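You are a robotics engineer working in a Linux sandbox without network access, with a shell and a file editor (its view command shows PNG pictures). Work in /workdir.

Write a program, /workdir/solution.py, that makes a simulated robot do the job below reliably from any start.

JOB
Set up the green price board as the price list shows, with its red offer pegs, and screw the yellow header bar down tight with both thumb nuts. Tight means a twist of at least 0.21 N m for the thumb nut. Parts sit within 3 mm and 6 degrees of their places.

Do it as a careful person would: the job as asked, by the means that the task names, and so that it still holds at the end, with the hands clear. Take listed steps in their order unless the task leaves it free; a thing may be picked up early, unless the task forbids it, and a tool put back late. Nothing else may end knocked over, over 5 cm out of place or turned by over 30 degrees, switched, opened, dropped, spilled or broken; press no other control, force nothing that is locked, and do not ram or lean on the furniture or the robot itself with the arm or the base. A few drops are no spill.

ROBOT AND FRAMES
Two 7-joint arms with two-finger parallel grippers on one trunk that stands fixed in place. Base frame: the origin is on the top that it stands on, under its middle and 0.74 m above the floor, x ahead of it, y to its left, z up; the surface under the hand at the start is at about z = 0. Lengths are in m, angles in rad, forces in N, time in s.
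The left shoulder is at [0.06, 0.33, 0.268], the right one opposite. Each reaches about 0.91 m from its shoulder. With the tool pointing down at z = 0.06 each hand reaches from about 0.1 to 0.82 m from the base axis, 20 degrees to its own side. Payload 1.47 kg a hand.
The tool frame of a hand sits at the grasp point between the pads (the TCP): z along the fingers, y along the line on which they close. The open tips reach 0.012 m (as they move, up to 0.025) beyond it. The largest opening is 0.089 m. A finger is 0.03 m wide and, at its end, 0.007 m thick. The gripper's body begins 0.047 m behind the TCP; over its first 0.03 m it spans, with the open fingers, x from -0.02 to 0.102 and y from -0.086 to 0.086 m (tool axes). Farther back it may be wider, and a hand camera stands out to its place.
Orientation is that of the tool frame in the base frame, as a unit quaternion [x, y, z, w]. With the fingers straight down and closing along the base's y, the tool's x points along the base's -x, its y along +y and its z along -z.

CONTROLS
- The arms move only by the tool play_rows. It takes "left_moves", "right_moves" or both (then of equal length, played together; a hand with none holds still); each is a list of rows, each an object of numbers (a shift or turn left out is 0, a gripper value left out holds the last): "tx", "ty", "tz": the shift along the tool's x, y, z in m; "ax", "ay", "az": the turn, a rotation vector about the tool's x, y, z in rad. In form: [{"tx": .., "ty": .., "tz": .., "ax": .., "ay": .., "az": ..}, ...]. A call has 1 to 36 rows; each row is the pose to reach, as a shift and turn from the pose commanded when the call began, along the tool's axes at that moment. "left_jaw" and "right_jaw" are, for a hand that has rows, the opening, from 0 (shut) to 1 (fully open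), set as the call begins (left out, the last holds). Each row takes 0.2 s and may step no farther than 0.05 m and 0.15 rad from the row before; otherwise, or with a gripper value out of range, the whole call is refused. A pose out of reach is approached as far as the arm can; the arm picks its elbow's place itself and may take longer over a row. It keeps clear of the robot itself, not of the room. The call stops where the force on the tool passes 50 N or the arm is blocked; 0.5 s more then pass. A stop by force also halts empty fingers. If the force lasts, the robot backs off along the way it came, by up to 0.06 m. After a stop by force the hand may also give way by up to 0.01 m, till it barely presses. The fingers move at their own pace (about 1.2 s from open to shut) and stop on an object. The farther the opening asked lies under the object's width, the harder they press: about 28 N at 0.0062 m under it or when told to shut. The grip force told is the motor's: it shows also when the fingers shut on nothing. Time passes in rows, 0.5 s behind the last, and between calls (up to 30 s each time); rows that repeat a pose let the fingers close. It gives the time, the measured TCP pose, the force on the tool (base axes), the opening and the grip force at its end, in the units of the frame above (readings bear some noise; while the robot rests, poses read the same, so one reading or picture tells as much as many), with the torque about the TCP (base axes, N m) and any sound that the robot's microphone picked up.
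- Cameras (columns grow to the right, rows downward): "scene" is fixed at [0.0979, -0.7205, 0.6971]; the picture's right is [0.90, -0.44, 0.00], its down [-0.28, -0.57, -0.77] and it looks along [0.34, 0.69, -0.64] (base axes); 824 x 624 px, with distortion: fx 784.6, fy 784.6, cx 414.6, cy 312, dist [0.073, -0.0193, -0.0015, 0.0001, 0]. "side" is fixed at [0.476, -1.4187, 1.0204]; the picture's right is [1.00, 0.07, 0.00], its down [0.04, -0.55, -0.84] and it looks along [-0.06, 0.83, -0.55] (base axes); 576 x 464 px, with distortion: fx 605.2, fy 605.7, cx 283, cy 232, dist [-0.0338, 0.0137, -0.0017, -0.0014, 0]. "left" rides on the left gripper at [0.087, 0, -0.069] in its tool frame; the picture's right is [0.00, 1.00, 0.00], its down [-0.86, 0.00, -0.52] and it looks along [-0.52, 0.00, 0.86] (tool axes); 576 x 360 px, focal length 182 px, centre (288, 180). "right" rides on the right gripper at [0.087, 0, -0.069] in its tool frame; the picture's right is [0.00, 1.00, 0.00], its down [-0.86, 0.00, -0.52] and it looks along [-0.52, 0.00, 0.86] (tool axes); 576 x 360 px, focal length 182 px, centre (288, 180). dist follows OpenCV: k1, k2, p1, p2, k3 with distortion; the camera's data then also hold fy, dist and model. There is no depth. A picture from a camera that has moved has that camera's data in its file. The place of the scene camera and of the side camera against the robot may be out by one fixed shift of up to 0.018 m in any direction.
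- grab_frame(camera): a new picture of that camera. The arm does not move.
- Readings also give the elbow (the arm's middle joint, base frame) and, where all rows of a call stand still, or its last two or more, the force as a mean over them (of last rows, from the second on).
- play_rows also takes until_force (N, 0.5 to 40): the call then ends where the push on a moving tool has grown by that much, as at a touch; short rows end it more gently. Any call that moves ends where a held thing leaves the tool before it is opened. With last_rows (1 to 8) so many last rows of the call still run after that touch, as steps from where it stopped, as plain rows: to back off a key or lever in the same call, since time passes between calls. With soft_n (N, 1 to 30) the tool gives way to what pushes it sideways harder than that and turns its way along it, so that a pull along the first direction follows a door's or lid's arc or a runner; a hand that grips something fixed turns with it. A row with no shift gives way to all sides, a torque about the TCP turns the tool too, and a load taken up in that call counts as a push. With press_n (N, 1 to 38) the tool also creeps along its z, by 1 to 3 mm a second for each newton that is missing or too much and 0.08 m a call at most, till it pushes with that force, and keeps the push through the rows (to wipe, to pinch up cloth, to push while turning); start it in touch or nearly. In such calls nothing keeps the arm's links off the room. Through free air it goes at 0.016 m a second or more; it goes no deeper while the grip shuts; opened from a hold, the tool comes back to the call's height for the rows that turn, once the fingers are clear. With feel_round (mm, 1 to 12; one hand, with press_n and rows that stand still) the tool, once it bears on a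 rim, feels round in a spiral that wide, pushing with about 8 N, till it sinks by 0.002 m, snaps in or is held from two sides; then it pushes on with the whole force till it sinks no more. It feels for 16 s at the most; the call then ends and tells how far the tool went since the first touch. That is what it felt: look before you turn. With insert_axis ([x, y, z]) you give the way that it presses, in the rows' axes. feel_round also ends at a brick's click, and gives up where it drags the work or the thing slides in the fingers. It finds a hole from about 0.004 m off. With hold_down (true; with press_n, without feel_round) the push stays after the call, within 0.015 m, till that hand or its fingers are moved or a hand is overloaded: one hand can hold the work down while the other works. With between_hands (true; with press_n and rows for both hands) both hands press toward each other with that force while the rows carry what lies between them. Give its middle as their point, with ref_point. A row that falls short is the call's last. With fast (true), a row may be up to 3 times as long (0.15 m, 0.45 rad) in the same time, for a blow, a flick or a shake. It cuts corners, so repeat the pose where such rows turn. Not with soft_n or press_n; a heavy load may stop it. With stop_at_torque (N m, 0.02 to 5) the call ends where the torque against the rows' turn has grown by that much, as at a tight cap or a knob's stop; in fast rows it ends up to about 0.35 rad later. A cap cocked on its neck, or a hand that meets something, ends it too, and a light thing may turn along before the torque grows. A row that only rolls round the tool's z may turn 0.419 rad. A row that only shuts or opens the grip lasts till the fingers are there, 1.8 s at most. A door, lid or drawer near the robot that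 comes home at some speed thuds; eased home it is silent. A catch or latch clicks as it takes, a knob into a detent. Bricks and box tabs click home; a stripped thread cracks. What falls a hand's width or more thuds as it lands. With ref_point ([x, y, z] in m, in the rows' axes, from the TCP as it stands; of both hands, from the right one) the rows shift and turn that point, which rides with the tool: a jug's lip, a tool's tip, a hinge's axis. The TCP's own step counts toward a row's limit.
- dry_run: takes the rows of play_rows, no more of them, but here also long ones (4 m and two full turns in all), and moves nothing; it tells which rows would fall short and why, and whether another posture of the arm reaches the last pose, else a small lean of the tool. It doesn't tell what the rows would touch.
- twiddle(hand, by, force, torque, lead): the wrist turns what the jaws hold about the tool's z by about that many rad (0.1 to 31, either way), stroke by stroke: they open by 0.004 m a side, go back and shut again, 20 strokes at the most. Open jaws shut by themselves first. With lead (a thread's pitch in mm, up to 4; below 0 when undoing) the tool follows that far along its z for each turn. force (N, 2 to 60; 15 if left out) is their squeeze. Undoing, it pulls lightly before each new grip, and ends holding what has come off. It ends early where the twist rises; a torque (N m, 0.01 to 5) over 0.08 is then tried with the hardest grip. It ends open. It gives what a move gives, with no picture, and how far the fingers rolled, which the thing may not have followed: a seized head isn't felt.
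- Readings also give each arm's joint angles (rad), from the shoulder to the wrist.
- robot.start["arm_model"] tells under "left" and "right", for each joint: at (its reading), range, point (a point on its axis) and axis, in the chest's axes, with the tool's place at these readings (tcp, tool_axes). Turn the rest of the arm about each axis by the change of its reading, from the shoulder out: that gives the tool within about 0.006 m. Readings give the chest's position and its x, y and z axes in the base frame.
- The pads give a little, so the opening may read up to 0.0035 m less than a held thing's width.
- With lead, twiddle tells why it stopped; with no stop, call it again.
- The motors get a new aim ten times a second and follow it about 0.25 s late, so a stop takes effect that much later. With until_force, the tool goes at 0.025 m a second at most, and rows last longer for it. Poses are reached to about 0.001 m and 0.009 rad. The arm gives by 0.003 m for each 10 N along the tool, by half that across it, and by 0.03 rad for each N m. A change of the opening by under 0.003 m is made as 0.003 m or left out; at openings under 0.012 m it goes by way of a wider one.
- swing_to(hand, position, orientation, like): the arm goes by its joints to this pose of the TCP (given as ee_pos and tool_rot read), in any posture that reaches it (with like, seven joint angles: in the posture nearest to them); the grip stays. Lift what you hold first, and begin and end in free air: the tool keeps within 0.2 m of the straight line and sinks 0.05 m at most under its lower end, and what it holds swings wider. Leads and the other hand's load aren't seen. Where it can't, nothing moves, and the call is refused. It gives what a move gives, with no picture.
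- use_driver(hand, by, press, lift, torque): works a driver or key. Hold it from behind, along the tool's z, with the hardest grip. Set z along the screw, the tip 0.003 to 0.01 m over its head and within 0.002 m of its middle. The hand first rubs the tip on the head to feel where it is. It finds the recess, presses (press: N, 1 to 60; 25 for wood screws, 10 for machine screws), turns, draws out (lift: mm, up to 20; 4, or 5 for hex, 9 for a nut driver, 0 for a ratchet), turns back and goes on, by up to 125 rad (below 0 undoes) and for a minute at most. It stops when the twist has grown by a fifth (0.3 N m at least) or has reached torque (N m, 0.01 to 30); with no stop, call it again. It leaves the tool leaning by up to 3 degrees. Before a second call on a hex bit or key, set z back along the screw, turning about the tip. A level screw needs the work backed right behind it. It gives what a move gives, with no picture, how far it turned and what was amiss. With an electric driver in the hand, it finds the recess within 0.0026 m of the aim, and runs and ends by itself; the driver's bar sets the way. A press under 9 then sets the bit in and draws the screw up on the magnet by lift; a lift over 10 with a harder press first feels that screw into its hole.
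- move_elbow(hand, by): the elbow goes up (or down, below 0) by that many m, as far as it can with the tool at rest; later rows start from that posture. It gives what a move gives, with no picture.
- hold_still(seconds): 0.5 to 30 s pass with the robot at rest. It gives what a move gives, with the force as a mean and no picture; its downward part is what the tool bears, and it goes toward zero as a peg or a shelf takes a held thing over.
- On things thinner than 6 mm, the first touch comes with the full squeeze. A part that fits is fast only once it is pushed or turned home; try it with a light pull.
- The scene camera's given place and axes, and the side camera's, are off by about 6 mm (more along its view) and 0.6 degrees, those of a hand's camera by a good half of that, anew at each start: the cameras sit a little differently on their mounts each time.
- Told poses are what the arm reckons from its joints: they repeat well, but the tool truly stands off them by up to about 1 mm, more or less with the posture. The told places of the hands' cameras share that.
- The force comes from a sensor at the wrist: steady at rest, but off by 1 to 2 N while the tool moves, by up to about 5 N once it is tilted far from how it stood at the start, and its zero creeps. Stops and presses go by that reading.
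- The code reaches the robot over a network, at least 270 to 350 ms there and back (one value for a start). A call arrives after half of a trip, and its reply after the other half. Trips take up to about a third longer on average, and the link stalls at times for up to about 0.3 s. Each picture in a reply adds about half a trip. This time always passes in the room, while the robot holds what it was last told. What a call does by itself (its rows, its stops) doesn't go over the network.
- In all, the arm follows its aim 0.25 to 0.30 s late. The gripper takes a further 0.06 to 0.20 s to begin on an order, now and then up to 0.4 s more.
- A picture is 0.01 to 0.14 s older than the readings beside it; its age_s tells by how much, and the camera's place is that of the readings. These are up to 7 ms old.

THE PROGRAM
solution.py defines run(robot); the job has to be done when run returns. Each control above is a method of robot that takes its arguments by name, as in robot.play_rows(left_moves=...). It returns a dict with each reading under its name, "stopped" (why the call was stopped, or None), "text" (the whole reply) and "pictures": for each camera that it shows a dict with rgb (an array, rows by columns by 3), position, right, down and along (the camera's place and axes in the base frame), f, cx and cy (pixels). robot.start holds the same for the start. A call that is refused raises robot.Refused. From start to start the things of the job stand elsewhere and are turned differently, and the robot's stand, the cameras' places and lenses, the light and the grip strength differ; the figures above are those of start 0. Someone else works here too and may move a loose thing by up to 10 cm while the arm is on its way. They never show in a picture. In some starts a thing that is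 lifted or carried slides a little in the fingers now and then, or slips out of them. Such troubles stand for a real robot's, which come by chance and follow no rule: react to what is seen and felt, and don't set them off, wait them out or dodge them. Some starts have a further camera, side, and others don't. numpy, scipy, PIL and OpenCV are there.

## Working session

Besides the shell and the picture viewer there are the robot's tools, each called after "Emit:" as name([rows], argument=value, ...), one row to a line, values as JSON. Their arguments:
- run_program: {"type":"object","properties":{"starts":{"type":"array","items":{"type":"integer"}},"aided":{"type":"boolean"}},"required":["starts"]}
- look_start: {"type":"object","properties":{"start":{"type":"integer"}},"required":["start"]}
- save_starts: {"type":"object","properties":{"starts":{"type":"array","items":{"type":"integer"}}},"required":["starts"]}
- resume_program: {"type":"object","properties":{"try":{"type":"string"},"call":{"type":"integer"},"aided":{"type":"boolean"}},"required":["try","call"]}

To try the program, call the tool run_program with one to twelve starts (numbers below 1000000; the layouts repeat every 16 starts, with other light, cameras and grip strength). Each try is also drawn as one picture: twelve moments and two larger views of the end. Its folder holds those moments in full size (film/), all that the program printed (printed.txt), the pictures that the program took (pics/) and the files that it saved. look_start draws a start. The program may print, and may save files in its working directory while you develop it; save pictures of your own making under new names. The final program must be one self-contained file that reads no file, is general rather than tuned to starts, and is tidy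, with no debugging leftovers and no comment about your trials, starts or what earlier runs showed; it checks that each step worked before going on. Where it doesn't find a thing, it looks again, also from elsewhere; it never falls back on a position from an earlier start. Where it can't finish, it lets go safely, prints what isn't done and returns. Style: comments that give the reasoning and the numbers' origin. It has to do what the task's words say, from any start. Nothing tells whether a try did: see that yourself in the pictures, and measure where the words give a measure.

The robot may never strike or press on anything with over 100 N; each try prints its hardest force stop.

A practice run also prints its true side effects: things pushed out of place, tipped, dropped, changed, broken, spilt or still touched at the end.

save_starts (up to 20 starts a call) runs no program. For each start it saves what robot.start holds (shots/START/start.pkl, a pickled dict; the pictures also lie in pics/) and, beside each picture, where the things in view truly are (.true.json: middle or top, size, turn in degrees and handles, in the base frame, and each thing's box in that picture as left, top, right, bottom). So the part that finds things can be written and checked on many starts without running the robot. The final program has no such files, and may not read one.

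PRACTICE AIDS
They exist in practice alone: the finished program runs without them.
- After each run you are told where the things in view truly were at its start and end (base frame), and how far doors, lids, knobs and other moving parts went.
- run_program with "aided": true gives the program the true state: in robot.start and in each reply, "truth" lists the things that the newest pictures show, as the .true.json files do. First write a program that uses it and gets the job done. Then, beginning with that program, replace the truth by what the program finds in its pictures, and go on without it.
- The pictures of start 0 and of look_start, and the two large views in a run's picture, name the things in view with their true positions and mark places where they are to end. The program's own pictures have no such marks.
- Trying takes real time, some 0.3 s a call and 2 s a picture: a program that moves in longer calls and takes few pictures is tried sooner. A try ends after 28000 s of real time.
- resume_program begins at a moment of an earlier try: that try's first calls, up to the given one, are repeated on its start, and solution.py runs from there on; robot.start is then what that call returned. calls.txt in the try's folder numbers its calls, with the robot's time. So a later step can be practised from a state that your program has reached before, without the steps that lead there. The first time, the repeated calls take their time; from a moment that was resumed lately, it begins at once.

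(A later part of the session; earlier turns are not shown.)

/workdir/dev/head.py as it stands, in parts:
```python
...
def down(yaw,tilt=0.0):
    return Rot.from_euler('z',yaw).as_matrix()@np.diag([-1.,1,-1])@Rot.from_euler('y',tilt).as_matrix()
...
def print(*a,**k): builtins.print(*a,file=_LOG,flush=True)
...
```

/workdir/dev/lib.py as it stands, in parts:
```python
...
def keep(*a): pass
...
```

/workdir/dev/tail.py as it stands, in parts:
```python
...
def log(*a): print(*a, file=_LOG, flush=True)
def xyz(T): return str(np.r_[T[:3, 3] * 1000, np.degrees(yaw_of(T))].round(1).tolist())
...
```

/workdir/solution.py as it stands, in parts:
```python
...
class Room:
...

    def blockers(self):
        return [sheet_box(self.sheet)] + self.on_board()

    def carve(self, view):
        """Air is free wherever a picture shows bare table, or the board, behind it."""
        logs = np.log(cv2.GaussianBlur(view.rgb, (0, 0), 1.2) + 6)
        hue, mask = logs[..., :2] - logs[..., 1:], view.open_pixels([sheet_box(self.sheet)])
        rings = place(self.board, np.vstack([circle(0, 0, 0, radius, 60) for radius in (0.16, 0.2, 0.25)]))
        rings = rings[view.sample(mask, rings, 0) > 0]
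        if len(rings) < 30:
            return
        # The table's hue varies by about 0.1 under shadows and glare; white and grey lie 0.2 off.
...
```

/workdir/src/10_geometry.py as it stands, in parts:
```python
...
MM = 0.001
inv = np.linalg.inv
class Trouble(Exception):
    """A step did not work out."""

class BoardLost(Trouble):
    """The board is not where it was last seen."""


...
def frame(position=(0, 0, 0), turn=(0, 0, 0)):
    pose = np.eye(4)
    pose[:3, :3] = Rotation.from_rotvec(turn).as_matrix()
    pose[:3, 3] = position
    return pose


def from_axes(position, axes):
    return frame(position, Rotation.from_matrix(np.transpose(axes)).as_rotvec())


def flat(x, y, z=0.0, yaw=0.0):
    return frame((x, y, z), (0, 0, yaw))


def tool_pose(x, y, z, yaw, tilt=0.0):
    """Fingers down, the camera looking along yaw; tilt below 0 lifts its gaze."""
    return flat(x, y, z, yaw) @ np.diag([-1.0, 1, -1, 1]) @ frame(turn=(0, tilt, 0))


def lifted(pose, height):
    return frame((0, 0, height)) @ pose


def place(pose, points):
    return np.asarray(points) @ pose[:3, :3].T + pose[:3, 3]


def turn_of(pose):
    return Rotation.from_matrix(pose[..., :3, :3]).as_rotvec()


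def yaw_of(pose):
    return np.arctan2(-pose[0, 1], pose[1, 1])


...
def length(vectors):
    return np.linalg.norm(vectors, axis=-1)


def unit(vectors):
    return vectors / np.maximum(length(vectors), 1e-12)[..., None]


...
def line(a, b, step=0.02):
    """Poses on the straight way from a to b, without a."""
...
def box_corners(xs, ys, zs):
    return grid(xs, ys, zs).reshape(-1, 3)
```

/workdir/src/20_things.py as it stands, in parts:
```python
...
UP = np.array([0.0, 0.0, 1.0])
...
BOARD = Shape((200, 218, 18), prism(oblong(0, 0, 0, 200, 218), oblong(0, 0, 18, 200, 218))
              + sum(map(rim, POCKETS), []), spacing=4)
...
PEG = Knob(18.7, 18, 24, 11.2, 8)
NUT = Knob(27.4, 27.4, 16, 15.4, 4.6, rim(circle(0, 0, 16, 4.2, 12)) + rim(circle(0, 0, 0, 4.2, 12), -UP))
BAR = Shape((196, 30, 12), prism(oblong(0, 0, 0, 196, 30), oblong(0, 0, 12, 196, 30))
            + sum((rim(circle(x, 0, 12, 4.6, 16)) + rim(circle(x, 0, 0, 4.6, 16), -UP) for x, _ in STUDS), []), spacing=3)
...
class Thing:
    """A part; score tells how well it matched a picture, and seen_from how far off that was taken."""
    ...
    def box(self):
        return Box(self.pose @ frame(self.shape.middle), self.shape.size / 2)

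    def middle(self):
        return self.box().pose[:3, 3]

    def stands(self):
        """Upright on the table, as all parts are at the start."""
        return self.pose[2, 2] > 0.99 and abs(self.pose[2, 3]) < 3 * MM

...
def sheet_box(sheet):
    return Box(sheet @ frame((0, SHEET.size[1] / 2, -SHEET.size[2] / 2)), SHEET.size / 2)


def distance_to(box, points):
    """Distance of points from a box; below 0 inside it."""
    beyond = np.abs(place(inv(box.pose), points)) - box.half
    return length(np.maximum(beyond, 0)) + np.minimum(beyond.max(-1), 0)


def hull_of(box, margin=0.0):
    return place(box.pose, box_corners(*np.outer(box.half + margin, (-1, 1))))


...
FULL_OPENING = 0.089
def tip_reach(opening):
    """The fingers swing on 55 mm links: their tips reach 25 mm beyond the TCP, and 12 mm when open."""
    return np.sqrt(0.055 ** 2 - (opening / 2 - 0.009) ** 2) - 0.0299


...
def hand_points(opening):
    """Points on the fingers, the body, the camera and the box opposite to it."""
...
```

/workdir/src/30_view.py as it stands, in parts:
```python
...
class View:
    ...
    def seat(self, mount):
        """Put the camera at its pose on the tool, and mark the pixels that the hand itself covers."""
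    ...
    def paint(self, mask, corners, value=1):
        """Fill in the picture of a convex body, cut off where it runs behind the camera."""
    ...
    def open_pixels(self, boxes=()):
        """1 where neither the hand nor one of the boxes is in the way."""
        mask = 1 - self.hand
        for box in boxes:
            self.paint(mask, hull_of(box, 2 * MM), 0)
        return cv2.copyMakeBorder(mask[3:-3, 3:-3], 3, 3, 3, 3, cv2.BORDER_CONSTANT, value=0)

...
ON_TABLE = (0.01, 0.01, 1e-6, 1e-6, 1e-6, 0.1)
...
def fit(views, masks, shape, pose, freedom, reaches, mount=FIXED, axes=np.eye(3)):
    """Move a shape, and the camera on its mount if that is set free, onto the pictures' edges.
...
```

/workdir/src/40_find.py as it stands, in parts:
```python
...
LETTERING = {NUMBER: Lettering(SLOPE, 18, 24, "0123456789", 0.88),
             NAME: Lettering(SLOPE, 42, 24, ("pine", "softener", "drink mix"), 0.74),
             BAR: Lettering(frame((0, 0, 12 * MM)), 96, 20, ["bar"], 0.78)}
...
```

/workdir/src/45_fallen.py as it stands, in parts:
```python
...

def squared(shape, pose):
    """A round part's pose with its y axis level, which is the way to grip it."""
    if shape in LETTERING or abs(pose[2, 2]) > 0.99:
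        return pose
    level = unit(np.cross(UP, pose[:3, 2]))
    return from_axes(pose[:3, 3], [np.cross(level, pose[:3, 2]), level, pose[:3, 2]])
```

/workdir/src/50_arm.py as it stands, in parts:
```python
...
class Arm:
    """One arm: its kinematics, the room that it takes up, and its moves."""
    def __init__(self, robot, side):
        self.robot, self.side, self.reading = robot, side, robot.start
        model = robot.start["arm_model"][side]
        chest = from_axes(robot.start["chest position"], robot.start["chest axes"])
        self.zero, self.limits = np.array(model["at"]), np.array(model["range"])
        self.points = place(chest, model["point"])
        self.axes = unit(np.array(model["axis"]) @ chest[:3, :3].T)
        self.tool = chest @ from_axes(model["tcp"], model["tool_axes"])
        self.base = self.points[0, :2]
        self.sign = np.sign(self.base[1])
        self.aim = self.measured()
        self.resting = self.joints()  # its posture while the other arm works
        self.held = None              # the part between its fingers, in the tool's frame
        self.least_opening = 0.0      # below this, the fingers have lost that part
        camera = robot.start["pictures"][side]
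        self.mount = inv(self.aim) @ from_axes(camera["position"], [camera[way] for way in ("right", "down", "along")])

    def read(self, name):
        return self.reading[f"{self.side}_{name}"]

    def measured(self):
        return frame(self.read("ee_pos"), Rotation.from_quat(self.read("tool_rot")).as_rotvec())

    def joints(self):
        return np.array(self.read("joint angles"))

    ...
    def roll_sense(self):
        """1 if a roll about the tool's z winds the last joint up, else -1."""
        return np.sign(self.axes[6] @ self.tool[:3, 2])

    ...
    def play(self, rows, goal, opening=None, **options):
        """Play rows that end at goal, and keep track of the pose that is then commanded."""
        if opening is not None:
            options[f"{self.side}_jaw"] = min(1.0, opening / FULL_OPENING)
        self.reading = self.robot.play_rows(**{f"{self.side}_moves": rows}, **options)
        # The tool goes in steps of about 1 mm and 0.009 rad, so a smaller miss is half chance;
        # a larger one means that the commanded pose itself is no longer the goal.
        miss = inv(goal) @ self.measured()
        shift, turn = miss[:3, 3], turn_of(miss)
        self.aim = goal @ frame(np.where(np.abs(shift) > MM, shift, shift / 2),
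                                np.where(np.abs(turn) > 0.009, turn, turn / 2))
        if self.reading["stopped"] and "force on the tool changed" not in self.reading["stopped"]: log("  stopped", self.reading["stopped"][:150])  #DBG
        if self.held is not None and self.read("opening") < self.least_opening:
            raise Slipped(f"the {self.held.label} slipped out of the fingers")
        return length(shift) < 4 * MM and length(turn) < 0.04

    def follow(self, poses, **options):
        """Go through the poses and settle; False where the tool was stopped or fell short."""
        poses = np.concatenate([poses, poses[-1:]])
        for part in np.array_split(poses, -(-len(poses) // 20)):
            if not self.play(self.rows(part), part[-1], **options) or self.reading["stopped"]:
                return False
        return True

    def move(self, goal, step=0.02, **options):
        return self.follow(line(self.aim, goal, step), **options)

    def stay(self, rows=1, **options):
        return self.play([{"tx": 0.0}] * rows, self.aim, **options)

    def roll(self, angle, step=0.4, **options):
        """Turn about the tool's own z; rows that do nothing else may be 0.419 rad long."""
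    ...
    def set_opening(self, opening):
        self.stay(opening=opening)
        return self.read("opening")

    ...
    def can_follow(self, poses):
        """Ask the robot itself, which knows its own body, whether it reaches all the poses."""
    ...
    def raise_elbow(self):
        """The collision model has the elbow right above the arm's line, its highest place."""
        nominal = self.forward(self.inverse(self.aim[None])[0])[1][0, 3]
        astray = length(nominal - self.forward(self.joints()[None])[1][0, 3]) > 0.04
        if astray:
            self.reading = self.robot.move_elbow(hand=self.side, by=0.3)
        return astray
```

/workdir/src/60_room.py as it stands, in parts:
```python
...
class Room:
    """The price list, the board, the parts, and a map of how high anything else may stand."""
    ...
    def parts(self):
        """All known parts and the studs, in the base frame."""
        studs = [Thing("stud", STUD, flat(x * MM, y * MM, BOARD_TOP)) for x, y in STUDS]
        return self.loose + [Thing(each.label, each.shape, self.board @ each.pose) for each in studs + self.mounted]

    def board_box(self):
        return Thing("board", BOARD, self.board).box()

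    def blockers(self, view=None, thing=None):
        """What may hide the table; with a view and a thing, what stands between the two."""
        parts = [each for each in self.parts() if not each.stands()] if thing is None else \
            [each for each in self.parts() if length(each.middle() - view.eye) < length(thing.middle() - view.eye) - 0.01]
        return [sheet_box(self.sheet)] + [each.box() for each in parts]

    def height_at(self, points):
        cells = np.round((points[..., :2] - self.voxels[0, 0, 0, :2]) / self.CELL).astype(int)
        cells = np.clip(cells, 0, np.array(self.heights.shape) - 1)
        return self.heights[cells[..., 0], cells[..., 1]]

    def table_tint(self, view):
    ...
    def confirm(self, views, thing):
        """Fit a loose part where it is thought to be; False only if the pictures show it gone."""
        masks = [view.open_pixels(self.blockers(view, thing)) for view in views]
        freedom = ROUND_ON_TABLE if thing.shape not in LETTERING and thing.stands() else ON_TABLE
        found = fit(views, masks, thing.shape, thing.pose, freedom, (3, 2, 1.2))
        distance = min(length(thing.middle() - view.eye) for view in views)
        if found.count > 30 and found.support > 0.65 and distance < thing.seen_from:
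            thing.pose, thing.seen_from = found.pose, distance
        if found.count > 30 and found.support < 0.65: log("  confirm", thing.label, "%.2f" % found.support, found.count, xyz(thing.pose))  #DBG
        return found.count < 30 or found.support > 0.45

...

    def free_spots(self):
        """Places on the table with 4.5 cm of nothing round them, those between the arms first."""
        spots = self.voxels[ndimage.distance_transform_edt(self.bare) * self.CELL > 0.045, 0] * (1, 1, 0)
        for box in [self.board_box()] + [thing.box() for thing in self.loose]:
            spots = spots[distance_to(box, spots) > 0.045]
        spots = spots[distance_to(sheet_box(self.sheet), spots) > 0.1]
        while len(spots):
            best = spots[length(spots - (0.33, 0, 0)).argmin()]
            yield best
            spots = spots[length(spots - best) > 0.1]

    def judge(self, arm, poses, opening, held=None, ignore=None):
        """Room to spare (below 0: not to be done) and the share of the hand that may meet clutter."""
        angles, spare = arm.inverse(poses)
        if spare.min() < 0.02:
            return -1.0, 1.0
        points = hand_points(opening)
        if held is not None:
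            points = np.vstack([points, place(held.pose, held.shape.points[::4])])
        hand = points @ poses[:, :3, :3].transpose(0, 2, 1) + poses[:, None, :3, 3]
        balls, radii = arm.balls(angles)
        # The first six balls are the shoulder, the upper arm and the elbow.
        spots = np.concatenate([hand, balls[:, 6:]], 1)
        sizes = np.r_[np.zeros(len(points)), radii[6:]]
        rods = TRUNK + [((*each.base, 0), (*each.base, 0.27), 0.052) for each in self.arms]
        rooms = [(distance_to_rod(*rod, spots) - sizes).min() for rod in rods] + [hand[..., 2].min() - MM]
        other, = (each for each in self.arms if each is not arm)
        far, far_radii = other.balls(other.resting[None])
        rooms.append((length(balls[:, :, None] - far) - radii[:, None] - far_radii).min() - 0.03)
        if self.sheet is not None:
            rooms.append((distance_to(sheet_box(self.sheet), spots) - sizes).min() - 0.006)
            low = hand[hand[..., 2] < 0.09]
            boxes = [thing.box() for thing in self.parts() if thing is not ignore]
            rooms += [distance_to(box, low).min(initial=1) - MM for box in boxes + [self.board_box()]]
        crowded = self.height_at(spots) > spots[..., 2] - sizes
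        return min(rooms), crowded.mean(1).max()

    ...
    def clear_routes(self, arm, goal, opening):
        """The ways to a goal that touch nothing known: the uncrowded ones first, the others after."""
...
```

```bash
cd /workdir; python - <<'E'
p='src/10_geometry.py'; s=open(p).read()
a=s.index('class BoardLost'); b=s.index('# ----')
s=s[:a]+'''class BoardTrouble(Trouble):
    """The board, or what is on it, is not as it was last seen."""


class Slipped(Trouble):
    """A part has left the fingers, at the pose that it bears."""

    def __init__(self, thing):
        super().__init__(f"the {thing.label} slipped out of the fingers")
        self.thing = thing


'''+s[b:]
open(p,'w').write(s)

p='src/20_things.py'; s=open(p).read()
s=s.replace('''    def stands(self):''','''    def carried(self, pose):
        """The same part, in the frame in which its own frame has that pose."""
        return Thing(self.label, self.shape, pose @ self.pose)

    def stands(self):''')
open(p,'w').write(s)

p='src/45_fallen.py'; s=open(p).read()
a=s.index('def squared')
s=s[:a]+'''def squared(shape, pose):
    """A pose rid of small errors if it stands on the table; a round part's with its y axis level."""
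    if Thing(None, shape, pose).stands():
        return flat(*place(pose, shape.middle)[:2], 0, yaw_of(pose) * (shape in LETTERING))
    if shape in LETTERING:
        return pose
    axis = pose[:3, 2]
    level = unit(np.cross(UP, axis + (1e-6, 0, 0)))
    return from_axes(pose[:3, 3], [np.cross(level, axis), level, axis])
'''
open(p,'w').write(s)

p='src/50_arm.py'; s=open(p).read()
s=s.replace('''        if self.held is not None and self.read("opening") < self.least_opening:
            raise Slipped(f"the {self.held.label} slipped out of the fingers")
''','''        if self.held and (self.read("opening") < self.least_opening or "left the tool" in str(self.reading["stopped"])):
            fallen, self.held = self.held.carried(self.measured()), None
            raise Slipped(fallen)
''')
s=s.replace('''        self.least_opening = 0.0      # below this, the fingers have lost that part
''','''        self.least_opening = 0.0      # below this, the fingers have lost that part
        self.trail = []               # the ways that it has come since it last rested
''')
open(p,'w').write(s)

p='src/60_room.py'; s=open(p).read()
s=s.replace('''        return self.loose + [Thing(each.label, each.shape, self.board @ each.pose) for each in studs + self.mounted]
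''','''        return self.loose + [each.carried(self.board) for each in studs + self.mounted]
''')
a=s.index('    def blockers'); b=s.index('    def height_at')
s=s[:a]+'''    def blockers(self):
        """What may hide the table and the parts that stand on it."""
        return [sheet_box(self.sheet)] + [each.box() for each in self.parts() if not each.stands()]

    def mask_for(self, view, thing):
        """The pixels in which nothing that is nearer to the camera hides a thing."""
        distance = length(thing.middle() - view.eye) - 0.01
        nearer = [each.box() for each in self.parts() if length(each.middle() - view.eye) < distance]
        return view.open_pixels([sheet_box(self.sheet)] + nearer)

'''+s[b:]
s=s.replace("masks = [view.open_pixels(self.blockers(view, thing)) for view in views]","masks = [self.mask_for(view, thing) for view in views]")
a=s.index('    def free_spots'); b=s.index('    def judge')
s=s[:a]+'''    def room_at(self, points):
        """How far the table is bare round points on it."""
        rooms = [self.lookup(ndimage.distance_transform_edt(self.bare) * self.CELL, points),
                 distance_to(sheet_box(self.sheet), points) - 0.05]
        return np.min(rooms + [distance_to(box, points) for box in self.boxes()], 0)

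    def free_spots(self):
        """Places on the table with 4.5 cm of nothing round them, those between the arms first."""
        spots = self.voxels[self.bare, 0] * (1, 1, 0)
        spots = spots[self.room_at(spots) > 0.045]
        while len(spots):
            best = spots[length(spots - (0.33, 0, 0)).argmin()]
            yield best
            spots = spots[length(spots - best) > 0.1]

    def boxes(self, ignore=None):
        return [self.board_box()] + [thing.box() for thing in self.parts() if thing is not ignore]

'''+s[b:]
s=s.replace('''            low = hand[hand[..., 2] < 0.09]
            boxes = [thing.box() for thing in self.parts() if thing is not ignore]
            rooms += [distance_to(box, low).min(initial=1) - MM for box in boxes + [self.board_box()]]
''','''            low = hand[hand[..., 2] < 0.1]
            rooms += [distance_to(box, low).min(initial=1) - MM for box in self.boxes(ignore)]
''')
s=s.replace('''    def height_at(self, points):
        cells = np.round((points[..., :2] - self.voxels[0, 0, 0, :2]) / self.CELL).astype(int)
        cells = np.clip(cells, 0, np.array(self.heights.shape) - 1)
        return self.heights[cells[..., 0], cells[..., 1]]
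''','''    def lookup(self, chart, points):
        cells = np.round((points[..., :2] - self.voxels[0, 0, 0, :2]) / self.CELL).astype(int)
        cells = np.clip(cells, 0, np.array(chart.shape) - 1)
        return chart[cells[..., 0], cells[..., 1]]

    def height_at(self, points):
        return self.lookup(self.heights, points)
''')
open(p,'w').write(s)
E
cat > src/70_hands.py <<'E'


# --------------------------------------------------------------------------------------
# Grips
# --------------------------------------------------------------------------------------

# pose is the tool's in the part's frame; flaw counts against it when grips are compared.
Grip = namedtuple("Grip", "pose width flaw")

HOVER = 0.065  # lifts a held part's foot 2 cm above the studs and all that is on the board
SPARE = 0.008  # the fingers come down this much wider than a part, and let go by as much
TIGHT = 0.30   # N m: the 0.21 that are asked for, and a margin for the wrist sensor's errors


def behind_tips(width):
    """From the fingertips back to the TCP."""
    return frame((0, 0, -tip_reach(width)))


def placing_grips(shape):
    """Upright grips that fit between the rows, the fingertips 3 mm above the board at the end."""
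    tips, width = {PEG: 9.5, NUT: 5.0, BAR: 3.2}.get(shape, 10.2) * MM, shape.size[1]
    yaws = (0, np.pi) if shape in LETTERING else np.arange(12) * np.pi / 6
    return [Grip(tool_pose(0, 0, tips, yaw) @ behind_tips(width), width, 0) for yaw in yaws]


def shifting_grips(thing, rest, boxes):
    """Grips, leaning ones too, that suit both the way a part lies and the way it is to rest."""
    shape, ups = thing.shape, np.array([thing.pose[2, :3], rest[2, :3]])
    # The middle of the faces that the pads bear on, and how far (mm) past it the fingertips go.
    # They have to reach the middle of a round part, which would else be squeezed out.
    core = {PEG: 16, NUT: 10.3, BAR: 6}.get(shape, 13) * MM
    depths, steps = ((4, 1, -2, -5)[:3 if shape is BAR else 4], 4) if shape in LETTERING else ((4, 1.5, -1), 12)
    offsets = sorted(itertools.product((0, -5, 5, -10, 10), [0], depths), key=lambda each: abs(each[0]) - 2 * each[2])
    for along, yaw, tilt in itertools.product((0, -0.035, 0.035, -0.065, 0.065) if shape is BAR else [0],
                                              np.arange(steps) * 2 * np.pi / steps, np.arange(24) * np.pi / 12):
        centred = tool_pose(along, 0, core, yaw, tilt)
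        width = np.abs(centred[:2, 1]) @ shape.size[:2] if shape in LETTERING else shape.size[0]
        slants = ups @ centred[:3, :3]
        if width < 0.06 and (np.abs(slants[:, 1]) < (0.75, 0.05)).all() and slants[:, 2].max() < -0.4:
            hand = np.vstack([hand_points(width), hand_points(width + SPARE)])
            for rank, offset in enumerate(offsets):
                pose = centred @ frame(np.array(offset) * MM) @ behind_tips(width)
                now, then = place(thing.pose @ pose, hand), place(rest @ pose, hand)
                if min(now[:, 2].min(), then[:, 2].min()) > 2.5 * MM and all(
                        distance_to(box, now).min() > 1.5 * MM for box in boxes):
                    yield Grip(pose, width, 0.15 * rank + 30 * abs(along))
                    break


def clear_of(pose):
    """The pose from which the tool comes to a grasp: back along the fingers, and HOVER higher."""
    back = pose @ frame((0, 0, -0.04))
    return lifted(back, pose[2, 3] + HOVER - back[2, 3])


# --------------------------------------------------------------------------------------
# Looking, picking up, putting in and screwing down
# --------------------------------------------------------------------------------------

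class Hands:
    """The two arms at work in the room, one at a time."""

    def __init__(self, robot):
        self.arms = [Arm(robot, "left"), Arm(robot, "right")]
        self.room = Room(self.arms)
        self.active = None

    def use(self, arm):
        if self.active not in (arm, None):
            self.park(self.active)
        self.active = arm

    def park(self, arm):
        """High up beside its own shoulder, where it is out of the other arm's way."""
        while not any(self.go(arm, tool_pose(x, arm.sign * 0.5, 0.35, -arm.sign * np.pi / 4)) for x in (0.23, 0.28)):
            if not arm.trail:
                raise Trouble(f"the {arm.side} arm found no way out")
            way = arm.trail.pop()[::-1]
            arm.follow(np.vstack([line(arm.aim, way[0]), way]))
        arm.resting, arm.trail, self.active = arm.joints(), [], None

    def go(self, arm, goal, opening=None):
        """Travel through free air. False if there is no way; Trouble if the arm was stopped."""
        routes = self.room.clear_routes(arm, goal, max(opening or 0, arm.read("opening")))
        poses = next(filter(arm.can_follow, itertools.islice(routes, 5)), None)
        if poses is None:
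            log("  no route", arm.side, xyz(arm.aim), xyz(goal))  #DBG
            return False
        start = arm.aim
        if not arm.follow(poses, opening=opening):
            raise Trouble(f"the {arm.side} arm did not get through")
        arm.trail.append(np.vstack([start[None], poses]))
        if arm.raise_elbow():
            arm.move(goal)
        return True

    def look(self, arm):
        view = arm.look()
        keep(self, arm, view)  #DBG
        return view

    def look_from(self, arm, poses):
        """A picture from the first of the poses that is in the clear; or None."""
        for pose in poses:
            room, crowding = self.room.judge(arm, pose[None], FULL_OPENING)
            if room > 0.008 and crowding == 0:
                self.use(arm)
                if self.go(arm, pose, FULL_OPENING):
                    return self.look(arm)

    def arms_for(self, point):
        """Both arms, the one first that has a point nearer to the middle of its reach."""
        return sorted(self.arms, key=lambda arm: abs(length(arm.base - point[:2]) - 0.4) - 0.1 * (arm is self.active))

    def look_round(self, point, arms=None):
        """Pictures of a point from up to six sides, about 30 degrees off the vertical."""
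        views = {}
        for arm in arms or self.arms_for(point):
            for k in (k for k in range(6) if not views.get(k)):
                bearing = k * np.pi / 3
                x, y, _ = point + 0.09 * np.array([np.cos(bearing), np.sin(bearing), 0])
                views[k] = self.look_from(arm, [tool_pose(x, y, z, bearing + turn) for z in ((0.13, 0.17)[k % 2], 0.22)
                                                for turn in (np.pi / 2, -np.pi / 2, np.pi)])
            if sum(map(bool, views.values())) >= 4:
                break
        return list(filter(None, views.values()))

    def refit_board(self, views, held=None):
        """The board slides under a few newtons, so it is measured anew before each use."""
        room = self.room
        blockers = room.blockers() + [thing.box() for thing in room.loose + [held] if thing]
        masks = [view.open_pixels(blockers) for view in views]
        found = fit(views, masks, BOARD, room.board, ON_TABLE, (3, 2, 1.2))
        if found.support < 0.6:
            found = fit(views, masks, BOARD, room.board, ON_TABLE, (20, 12, 8, 5, 3, 2, 1.2))
        log("  board", xyz(inv(room.board) @ found.pose), "%.2f" % found.support, found.count)  #DBG
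        if found.support < 0.6 or found.count < 25:
            raise BoardTrouble("the board is not where it was")
        room.board = found.pose
        # With its posture, the arm's reckoning of the camera is out by up to 1 mm and 0.006 rad.
        # The board is level, so where it seems not to be, the camera is put right.
        for view, mask in zip(views, masks):
            seeming = fit([view], [mask], BOARD, room.board, (MM,) * 3 + (0.005,) * 3, (2, 1.2)).pose
            view.seat(inv(view.tool) @ room.board @ inv(seeming) @ view.camera)

    def close_on(self, arm, grasp, width):
        """Come down to a grasp and shut the fingers; if they find no such width, back off again."""
        found = arm.move(grasp, until_force=8) and arm.set_opening(0)
        log("  grip", found, xyz(inv(grasp) @ arm.measured()))  #DBG
        # The pads give by up to 3.5 mm.
        if -3.5 * MM < found - width < 2 * MM:
            return True
        arm.set_opening(max(width, found) + SPARE)
        arm.move(clear_of(grasp))
        return False

    def pick(self, arm, thing, grip):
        """Take a part that has just been seen from above, and lift it."""
        grasp = thing.pose @ grip.pose
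        way = line(clear_of(grasp), grasp)
        if self.room.judge(arm, way, grip.width + SPARE, ignore=thing)[0] < 0 or not arm.can_follow(way):
            raise Trouble(f"the fingers do not fit round the {thing.label}")
        arm.move(way[0])
        self.room.loose.remove(thing)
        if not self.close_on(arm, grasp, grip.width):
            self.room.lost.append(thing)
            raise Trouble(f"the fingers did not close on the {thing.label}")
        # The pads centre the part between them and square it up, but leave the rest as it was.
        held = inv(grip.pose)
        held[[0, 2], 3] = (inv(arm.measured()) @ thing.pose)[[0, 2], 3]
        arm.held, arm.least_opening = Thing(thing.label, thing.shape, held), arm.read("opening") - 6 * MM
        arm.move(clear_of(grasp))

    def measure_hold(self, arm, view):
        """Find the part between the pads, where it may have slid or swung."""
        held, tips = arm.held.carried(view.tool), view.tool @ inv(behind_tips(view.opening))
        # The camera looks between the fingers, so they hide nothing of what they hold.
        masks = [view.open_pixels()]
        view.paint(masks[0], hull_of(held.box(), 10 * MM))

        def best_fit(swings, give):
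            starts = [tips @ frame((x, 0, z), (0, swing, 0)) @ inv(tips) @ held.pose
                      for x, z, swing in box_corners((-0.005, 0, 0.005), (0, 0.005, 0.01), swings)]
            best = max((fit([view], masks, held.shape, pose, (0.01, 0.001, 0.01, 0.003, give, 0.01),
                            (4, 3, 2, 1.2), axes=view.tool[:3, :3]) for pose in starts), key=lambda each: each.support)
            # Judged by its size alone, a part shows 1 % farther from the camera than it is.
            best.pose[:3, 3] += 0.01 * (view.eye - best.pose[:3, 3])
            return best

        # One picture tells depth and tilt poorly, so a slide or a swing is believed only if it is plain.
        found = fit([view], masks, held.shape, held.pose, freedom_of(held.shape), (3, 2, 1.2))
        slid, swung = best_fit([0], 0.01), best_fit((-0.3, -0.15, 0.15, 0.3), 0.2)
        log("  in hand", *[x for f in (found, slid, swung) for x in ((inv(view.tool) @ f.pose - arm.held.pose)[:3, 3] * 1000, "%.1f" % ((turn_of(f.pose @ inv(held.pose)) @ view.tool[:3, :3])[1] * 57.3), "%.2f |" % f.support)])  #DBG
        if swung.support > max(found.support, slid.support) + 0.15 and swung.pose[:3, 2] @ held.pose[:3, 2] < np.cos(0.05):
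            log("  SWUNG")  #DBG
            found = swung
        elif slid.support > found.support + 0.08 and not -1.5 * MM < slid.pose[2, 3] - held.pose[2, 3] < 2.5 * MM:
            log("  SLID")  #DBG
            found = slid
        if found.support < 0.5:
            raise Trouble(f"the {held.label} is not in the hand as it should be")
        arm.held.pose = inv(view.tool) @ found.pose

    def hover(self, arm, spot):
        """Bring the held part above a spot on the board; returns the tool's pose that puts it there."""
        def goal():
            return self.room.board @ spot @ inv(arm.held.pose)

        if not self.go(arm, lifted(goal(), HOVER + 0.005 - spot[2, 3])):
            raise Trouble(f"there is no way to the place of the {arm.held.label}")
        view = self.look(arm)
        self.refit_board([view], arm.held.carried(view.tool))
        self.measure_hold(arm, view)
        if self.room.judge(arm, lifted(goal(), MM)[None], view.opening)[0] < 0:
            raise Trouble(f"the fingers do not fit at the place of the {arm.held.label}")
        # Seen aslant, the pockets' rims show 0.6 mm nearer to the camera than the parts feel them.
        return goal() @ frame((-0.6 * MM, 0, 0))

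    def lower(self, arm, goal, margin):
        """Go down until something is touched, slowly from a margin above the goal on."""
        above = lifted(goal, margin)
        arm.follow(np.vstack([line(arm.aim, above), line(above, lifted(goal, -2 * MM), 3 * MM)]), until_force=4)

    def insert(self, arm, slot, spot):
        """Put the held part into its slot, and feel that it is all the way down."""
        rim = slot.entry - spot[2, 3]
        for _ in range(3):
            goal = self.hover(arm, spot)
            self.lower(arm, goal, rim + 6 * MM)
            arm.stay(5, press_n=6)
            log("  press", xyz(inv(goal) @ arm.measured()), np.array(arm.read("force")) @ goal[:3, :3])  #DBG
            for feel in (2, 3, None):
                height = arm.measured()[2, 3] - goal[2, 3]
                if height < slot.slack:
                    return
                if height > rim + 5 * MM:
                    raise BoardTrouble(f"something is in the way of the {slot.label}")
                if feel:
                    arm.stay(2, press_n=8, feel_round=feel)
                    log("  feel", xyz(inv(goal) @ arm.measured()), np.array(arm.read("force")) @ goal[:3, :3])  #DBG
            arm.move(lifted(arm.aim, rim + 0.02 - height))
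        raise BoardTrouble(f"the {slot.label} does not go into its place")

    def let_go(self, arm):
        arm.held = None
        arm.set_opening(arm.read("opening") + SPARE)
        arm.move(clear_of(arm.aim))

    def set_down(self, arm, pose):
        """Stand or lay the held part on the table. False if there is no way there."""
        goal = pose @ inv(arm.held.pose)
        if not self.go(arm, clear_of(goal)):
            return False
        self.lower(arm, goal, 0.012)
        log("  set down", xyz(inv(goal) @ arm.measured()))  #DBG
        # An early touch means that the part was not held as thought, so it may come to lie otherwise.
        kept = self.room.loose if arm.measured()[2, 3] - goal[2, 3] < 6 * MM else self.room.lost
        kept.append(Thing(arm.held.label, arm.held.shape, squared(arm.held.shape, pose), seen_from=1.0))
        self.let_go(arm)
        return True

    def stroke_range(self, arm):
        """How far the tool can roll from where it is, back (below 0) and forth."""
        ends = []
        for way in (-0.15, 0.15):
            poses = np.array([arm.aim @ flat(0, 0, 0, way * k) for k in range(1, 22)])
            count = next((k for k, pose in enumerate(poses)
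                          if self.room.judge(arm, pose[None], NUT.size[0] + SPARE)[0] < 0
                          or abs(arm.joints()[6] + arm.roll_sense() * way * (k + 1)) > 2.8), len(poses))
            while count and not arm.can_follow(poses[:count]):
                count = max(0, count - 3)
            ends.append(way * count)
        return ends

    def screw_down(self, arm):
        """Turn the nut between the open fingers down its stud, stroke by stroke, and tighten it."""
        home = arm.aim
        back, forth = self.stroke_range(arm)
        log("  strokes", back, forth)  #DBG
        if forth - back < 1.2:
            raise Trouble("there is no room to turn the nut")

        def regrip():
            """Wind back and grip anew; returns the sensor's reading of no twist."""
            arm.set_opening(NUT.size[0] + SPARE)
            arm.roll(-((yaw_of(home) - yaw_of(arm.aim) - back + 0.3) % (2 * np.pi) - 0.3))
            arm.move(tool_pose(*home[:3, 3], yaw_of(arm.aim)))
            zero = arm.read("ft_torque")[2]
            if abs(arm.set_opening(0) - NUT.size[0]) > 4 * MM:
                raise Trouble("the nut is not between the fingers")
            return zero

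        # The nut has 7.5 mm to go, six turns of the usual 1.25 mm thread. The hand follows it with
        # a light push, and turns slowly because a stop takes effect 0.25 s late.
        for _ in range(int(9 * 2 * np.pi / (forth - back)) + 3):
            regrip()
            free = arm.roll(forth - back, 0.12, press_n=2, stop_at_torque=0.12)
            log("  stroke", xyz(arm.measured()), arm.read("ft_torque"), arm.read("opening"))  #DBG
            if not free:
                zero = regrip()
                twists = []  #DBG
                for _ in range(30):
                    arm.roll(0.04)
                    twists.append(round(arm.read("ft_torque")[2] - zero, 2))  #DBG
                    if arm.read("ft_torque")[2] - zero >= TIGHT:
                        log("  tight", twists, xyz(arm.measured()))  #DBG
                        return
                log("  not tight", twists)  #DBG
        raise Trouble("the nut does not come tight")
E
python - <<'E'
p='/workdir/src/35_prints.py'; s=open(p).read(); print(s[-300:])
p='/workdir/src/40_find.py'; s=open(p).read(); print(s[:100])
E
grep -n "def guess_block" src/*.py
```

```text
 .++++..+++++. |
|  .##+  .####+ .#####..##  +#. .##.     .####+     +#.    +#+ +#..#+ .+##+. .#+++. ++##+  |
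|   .+.   ....  .....  ...  ...  ..        ...      ..     ... ..  ..   ..   .....    .    |
|                                                                                          |"""}


PRINT_CELL = 1.25 * MM


class Lettering:
    """The prints that one shape can bear, on the face wh
src/40_find.py:48:def guess_block(view, mask, shape, point):
```

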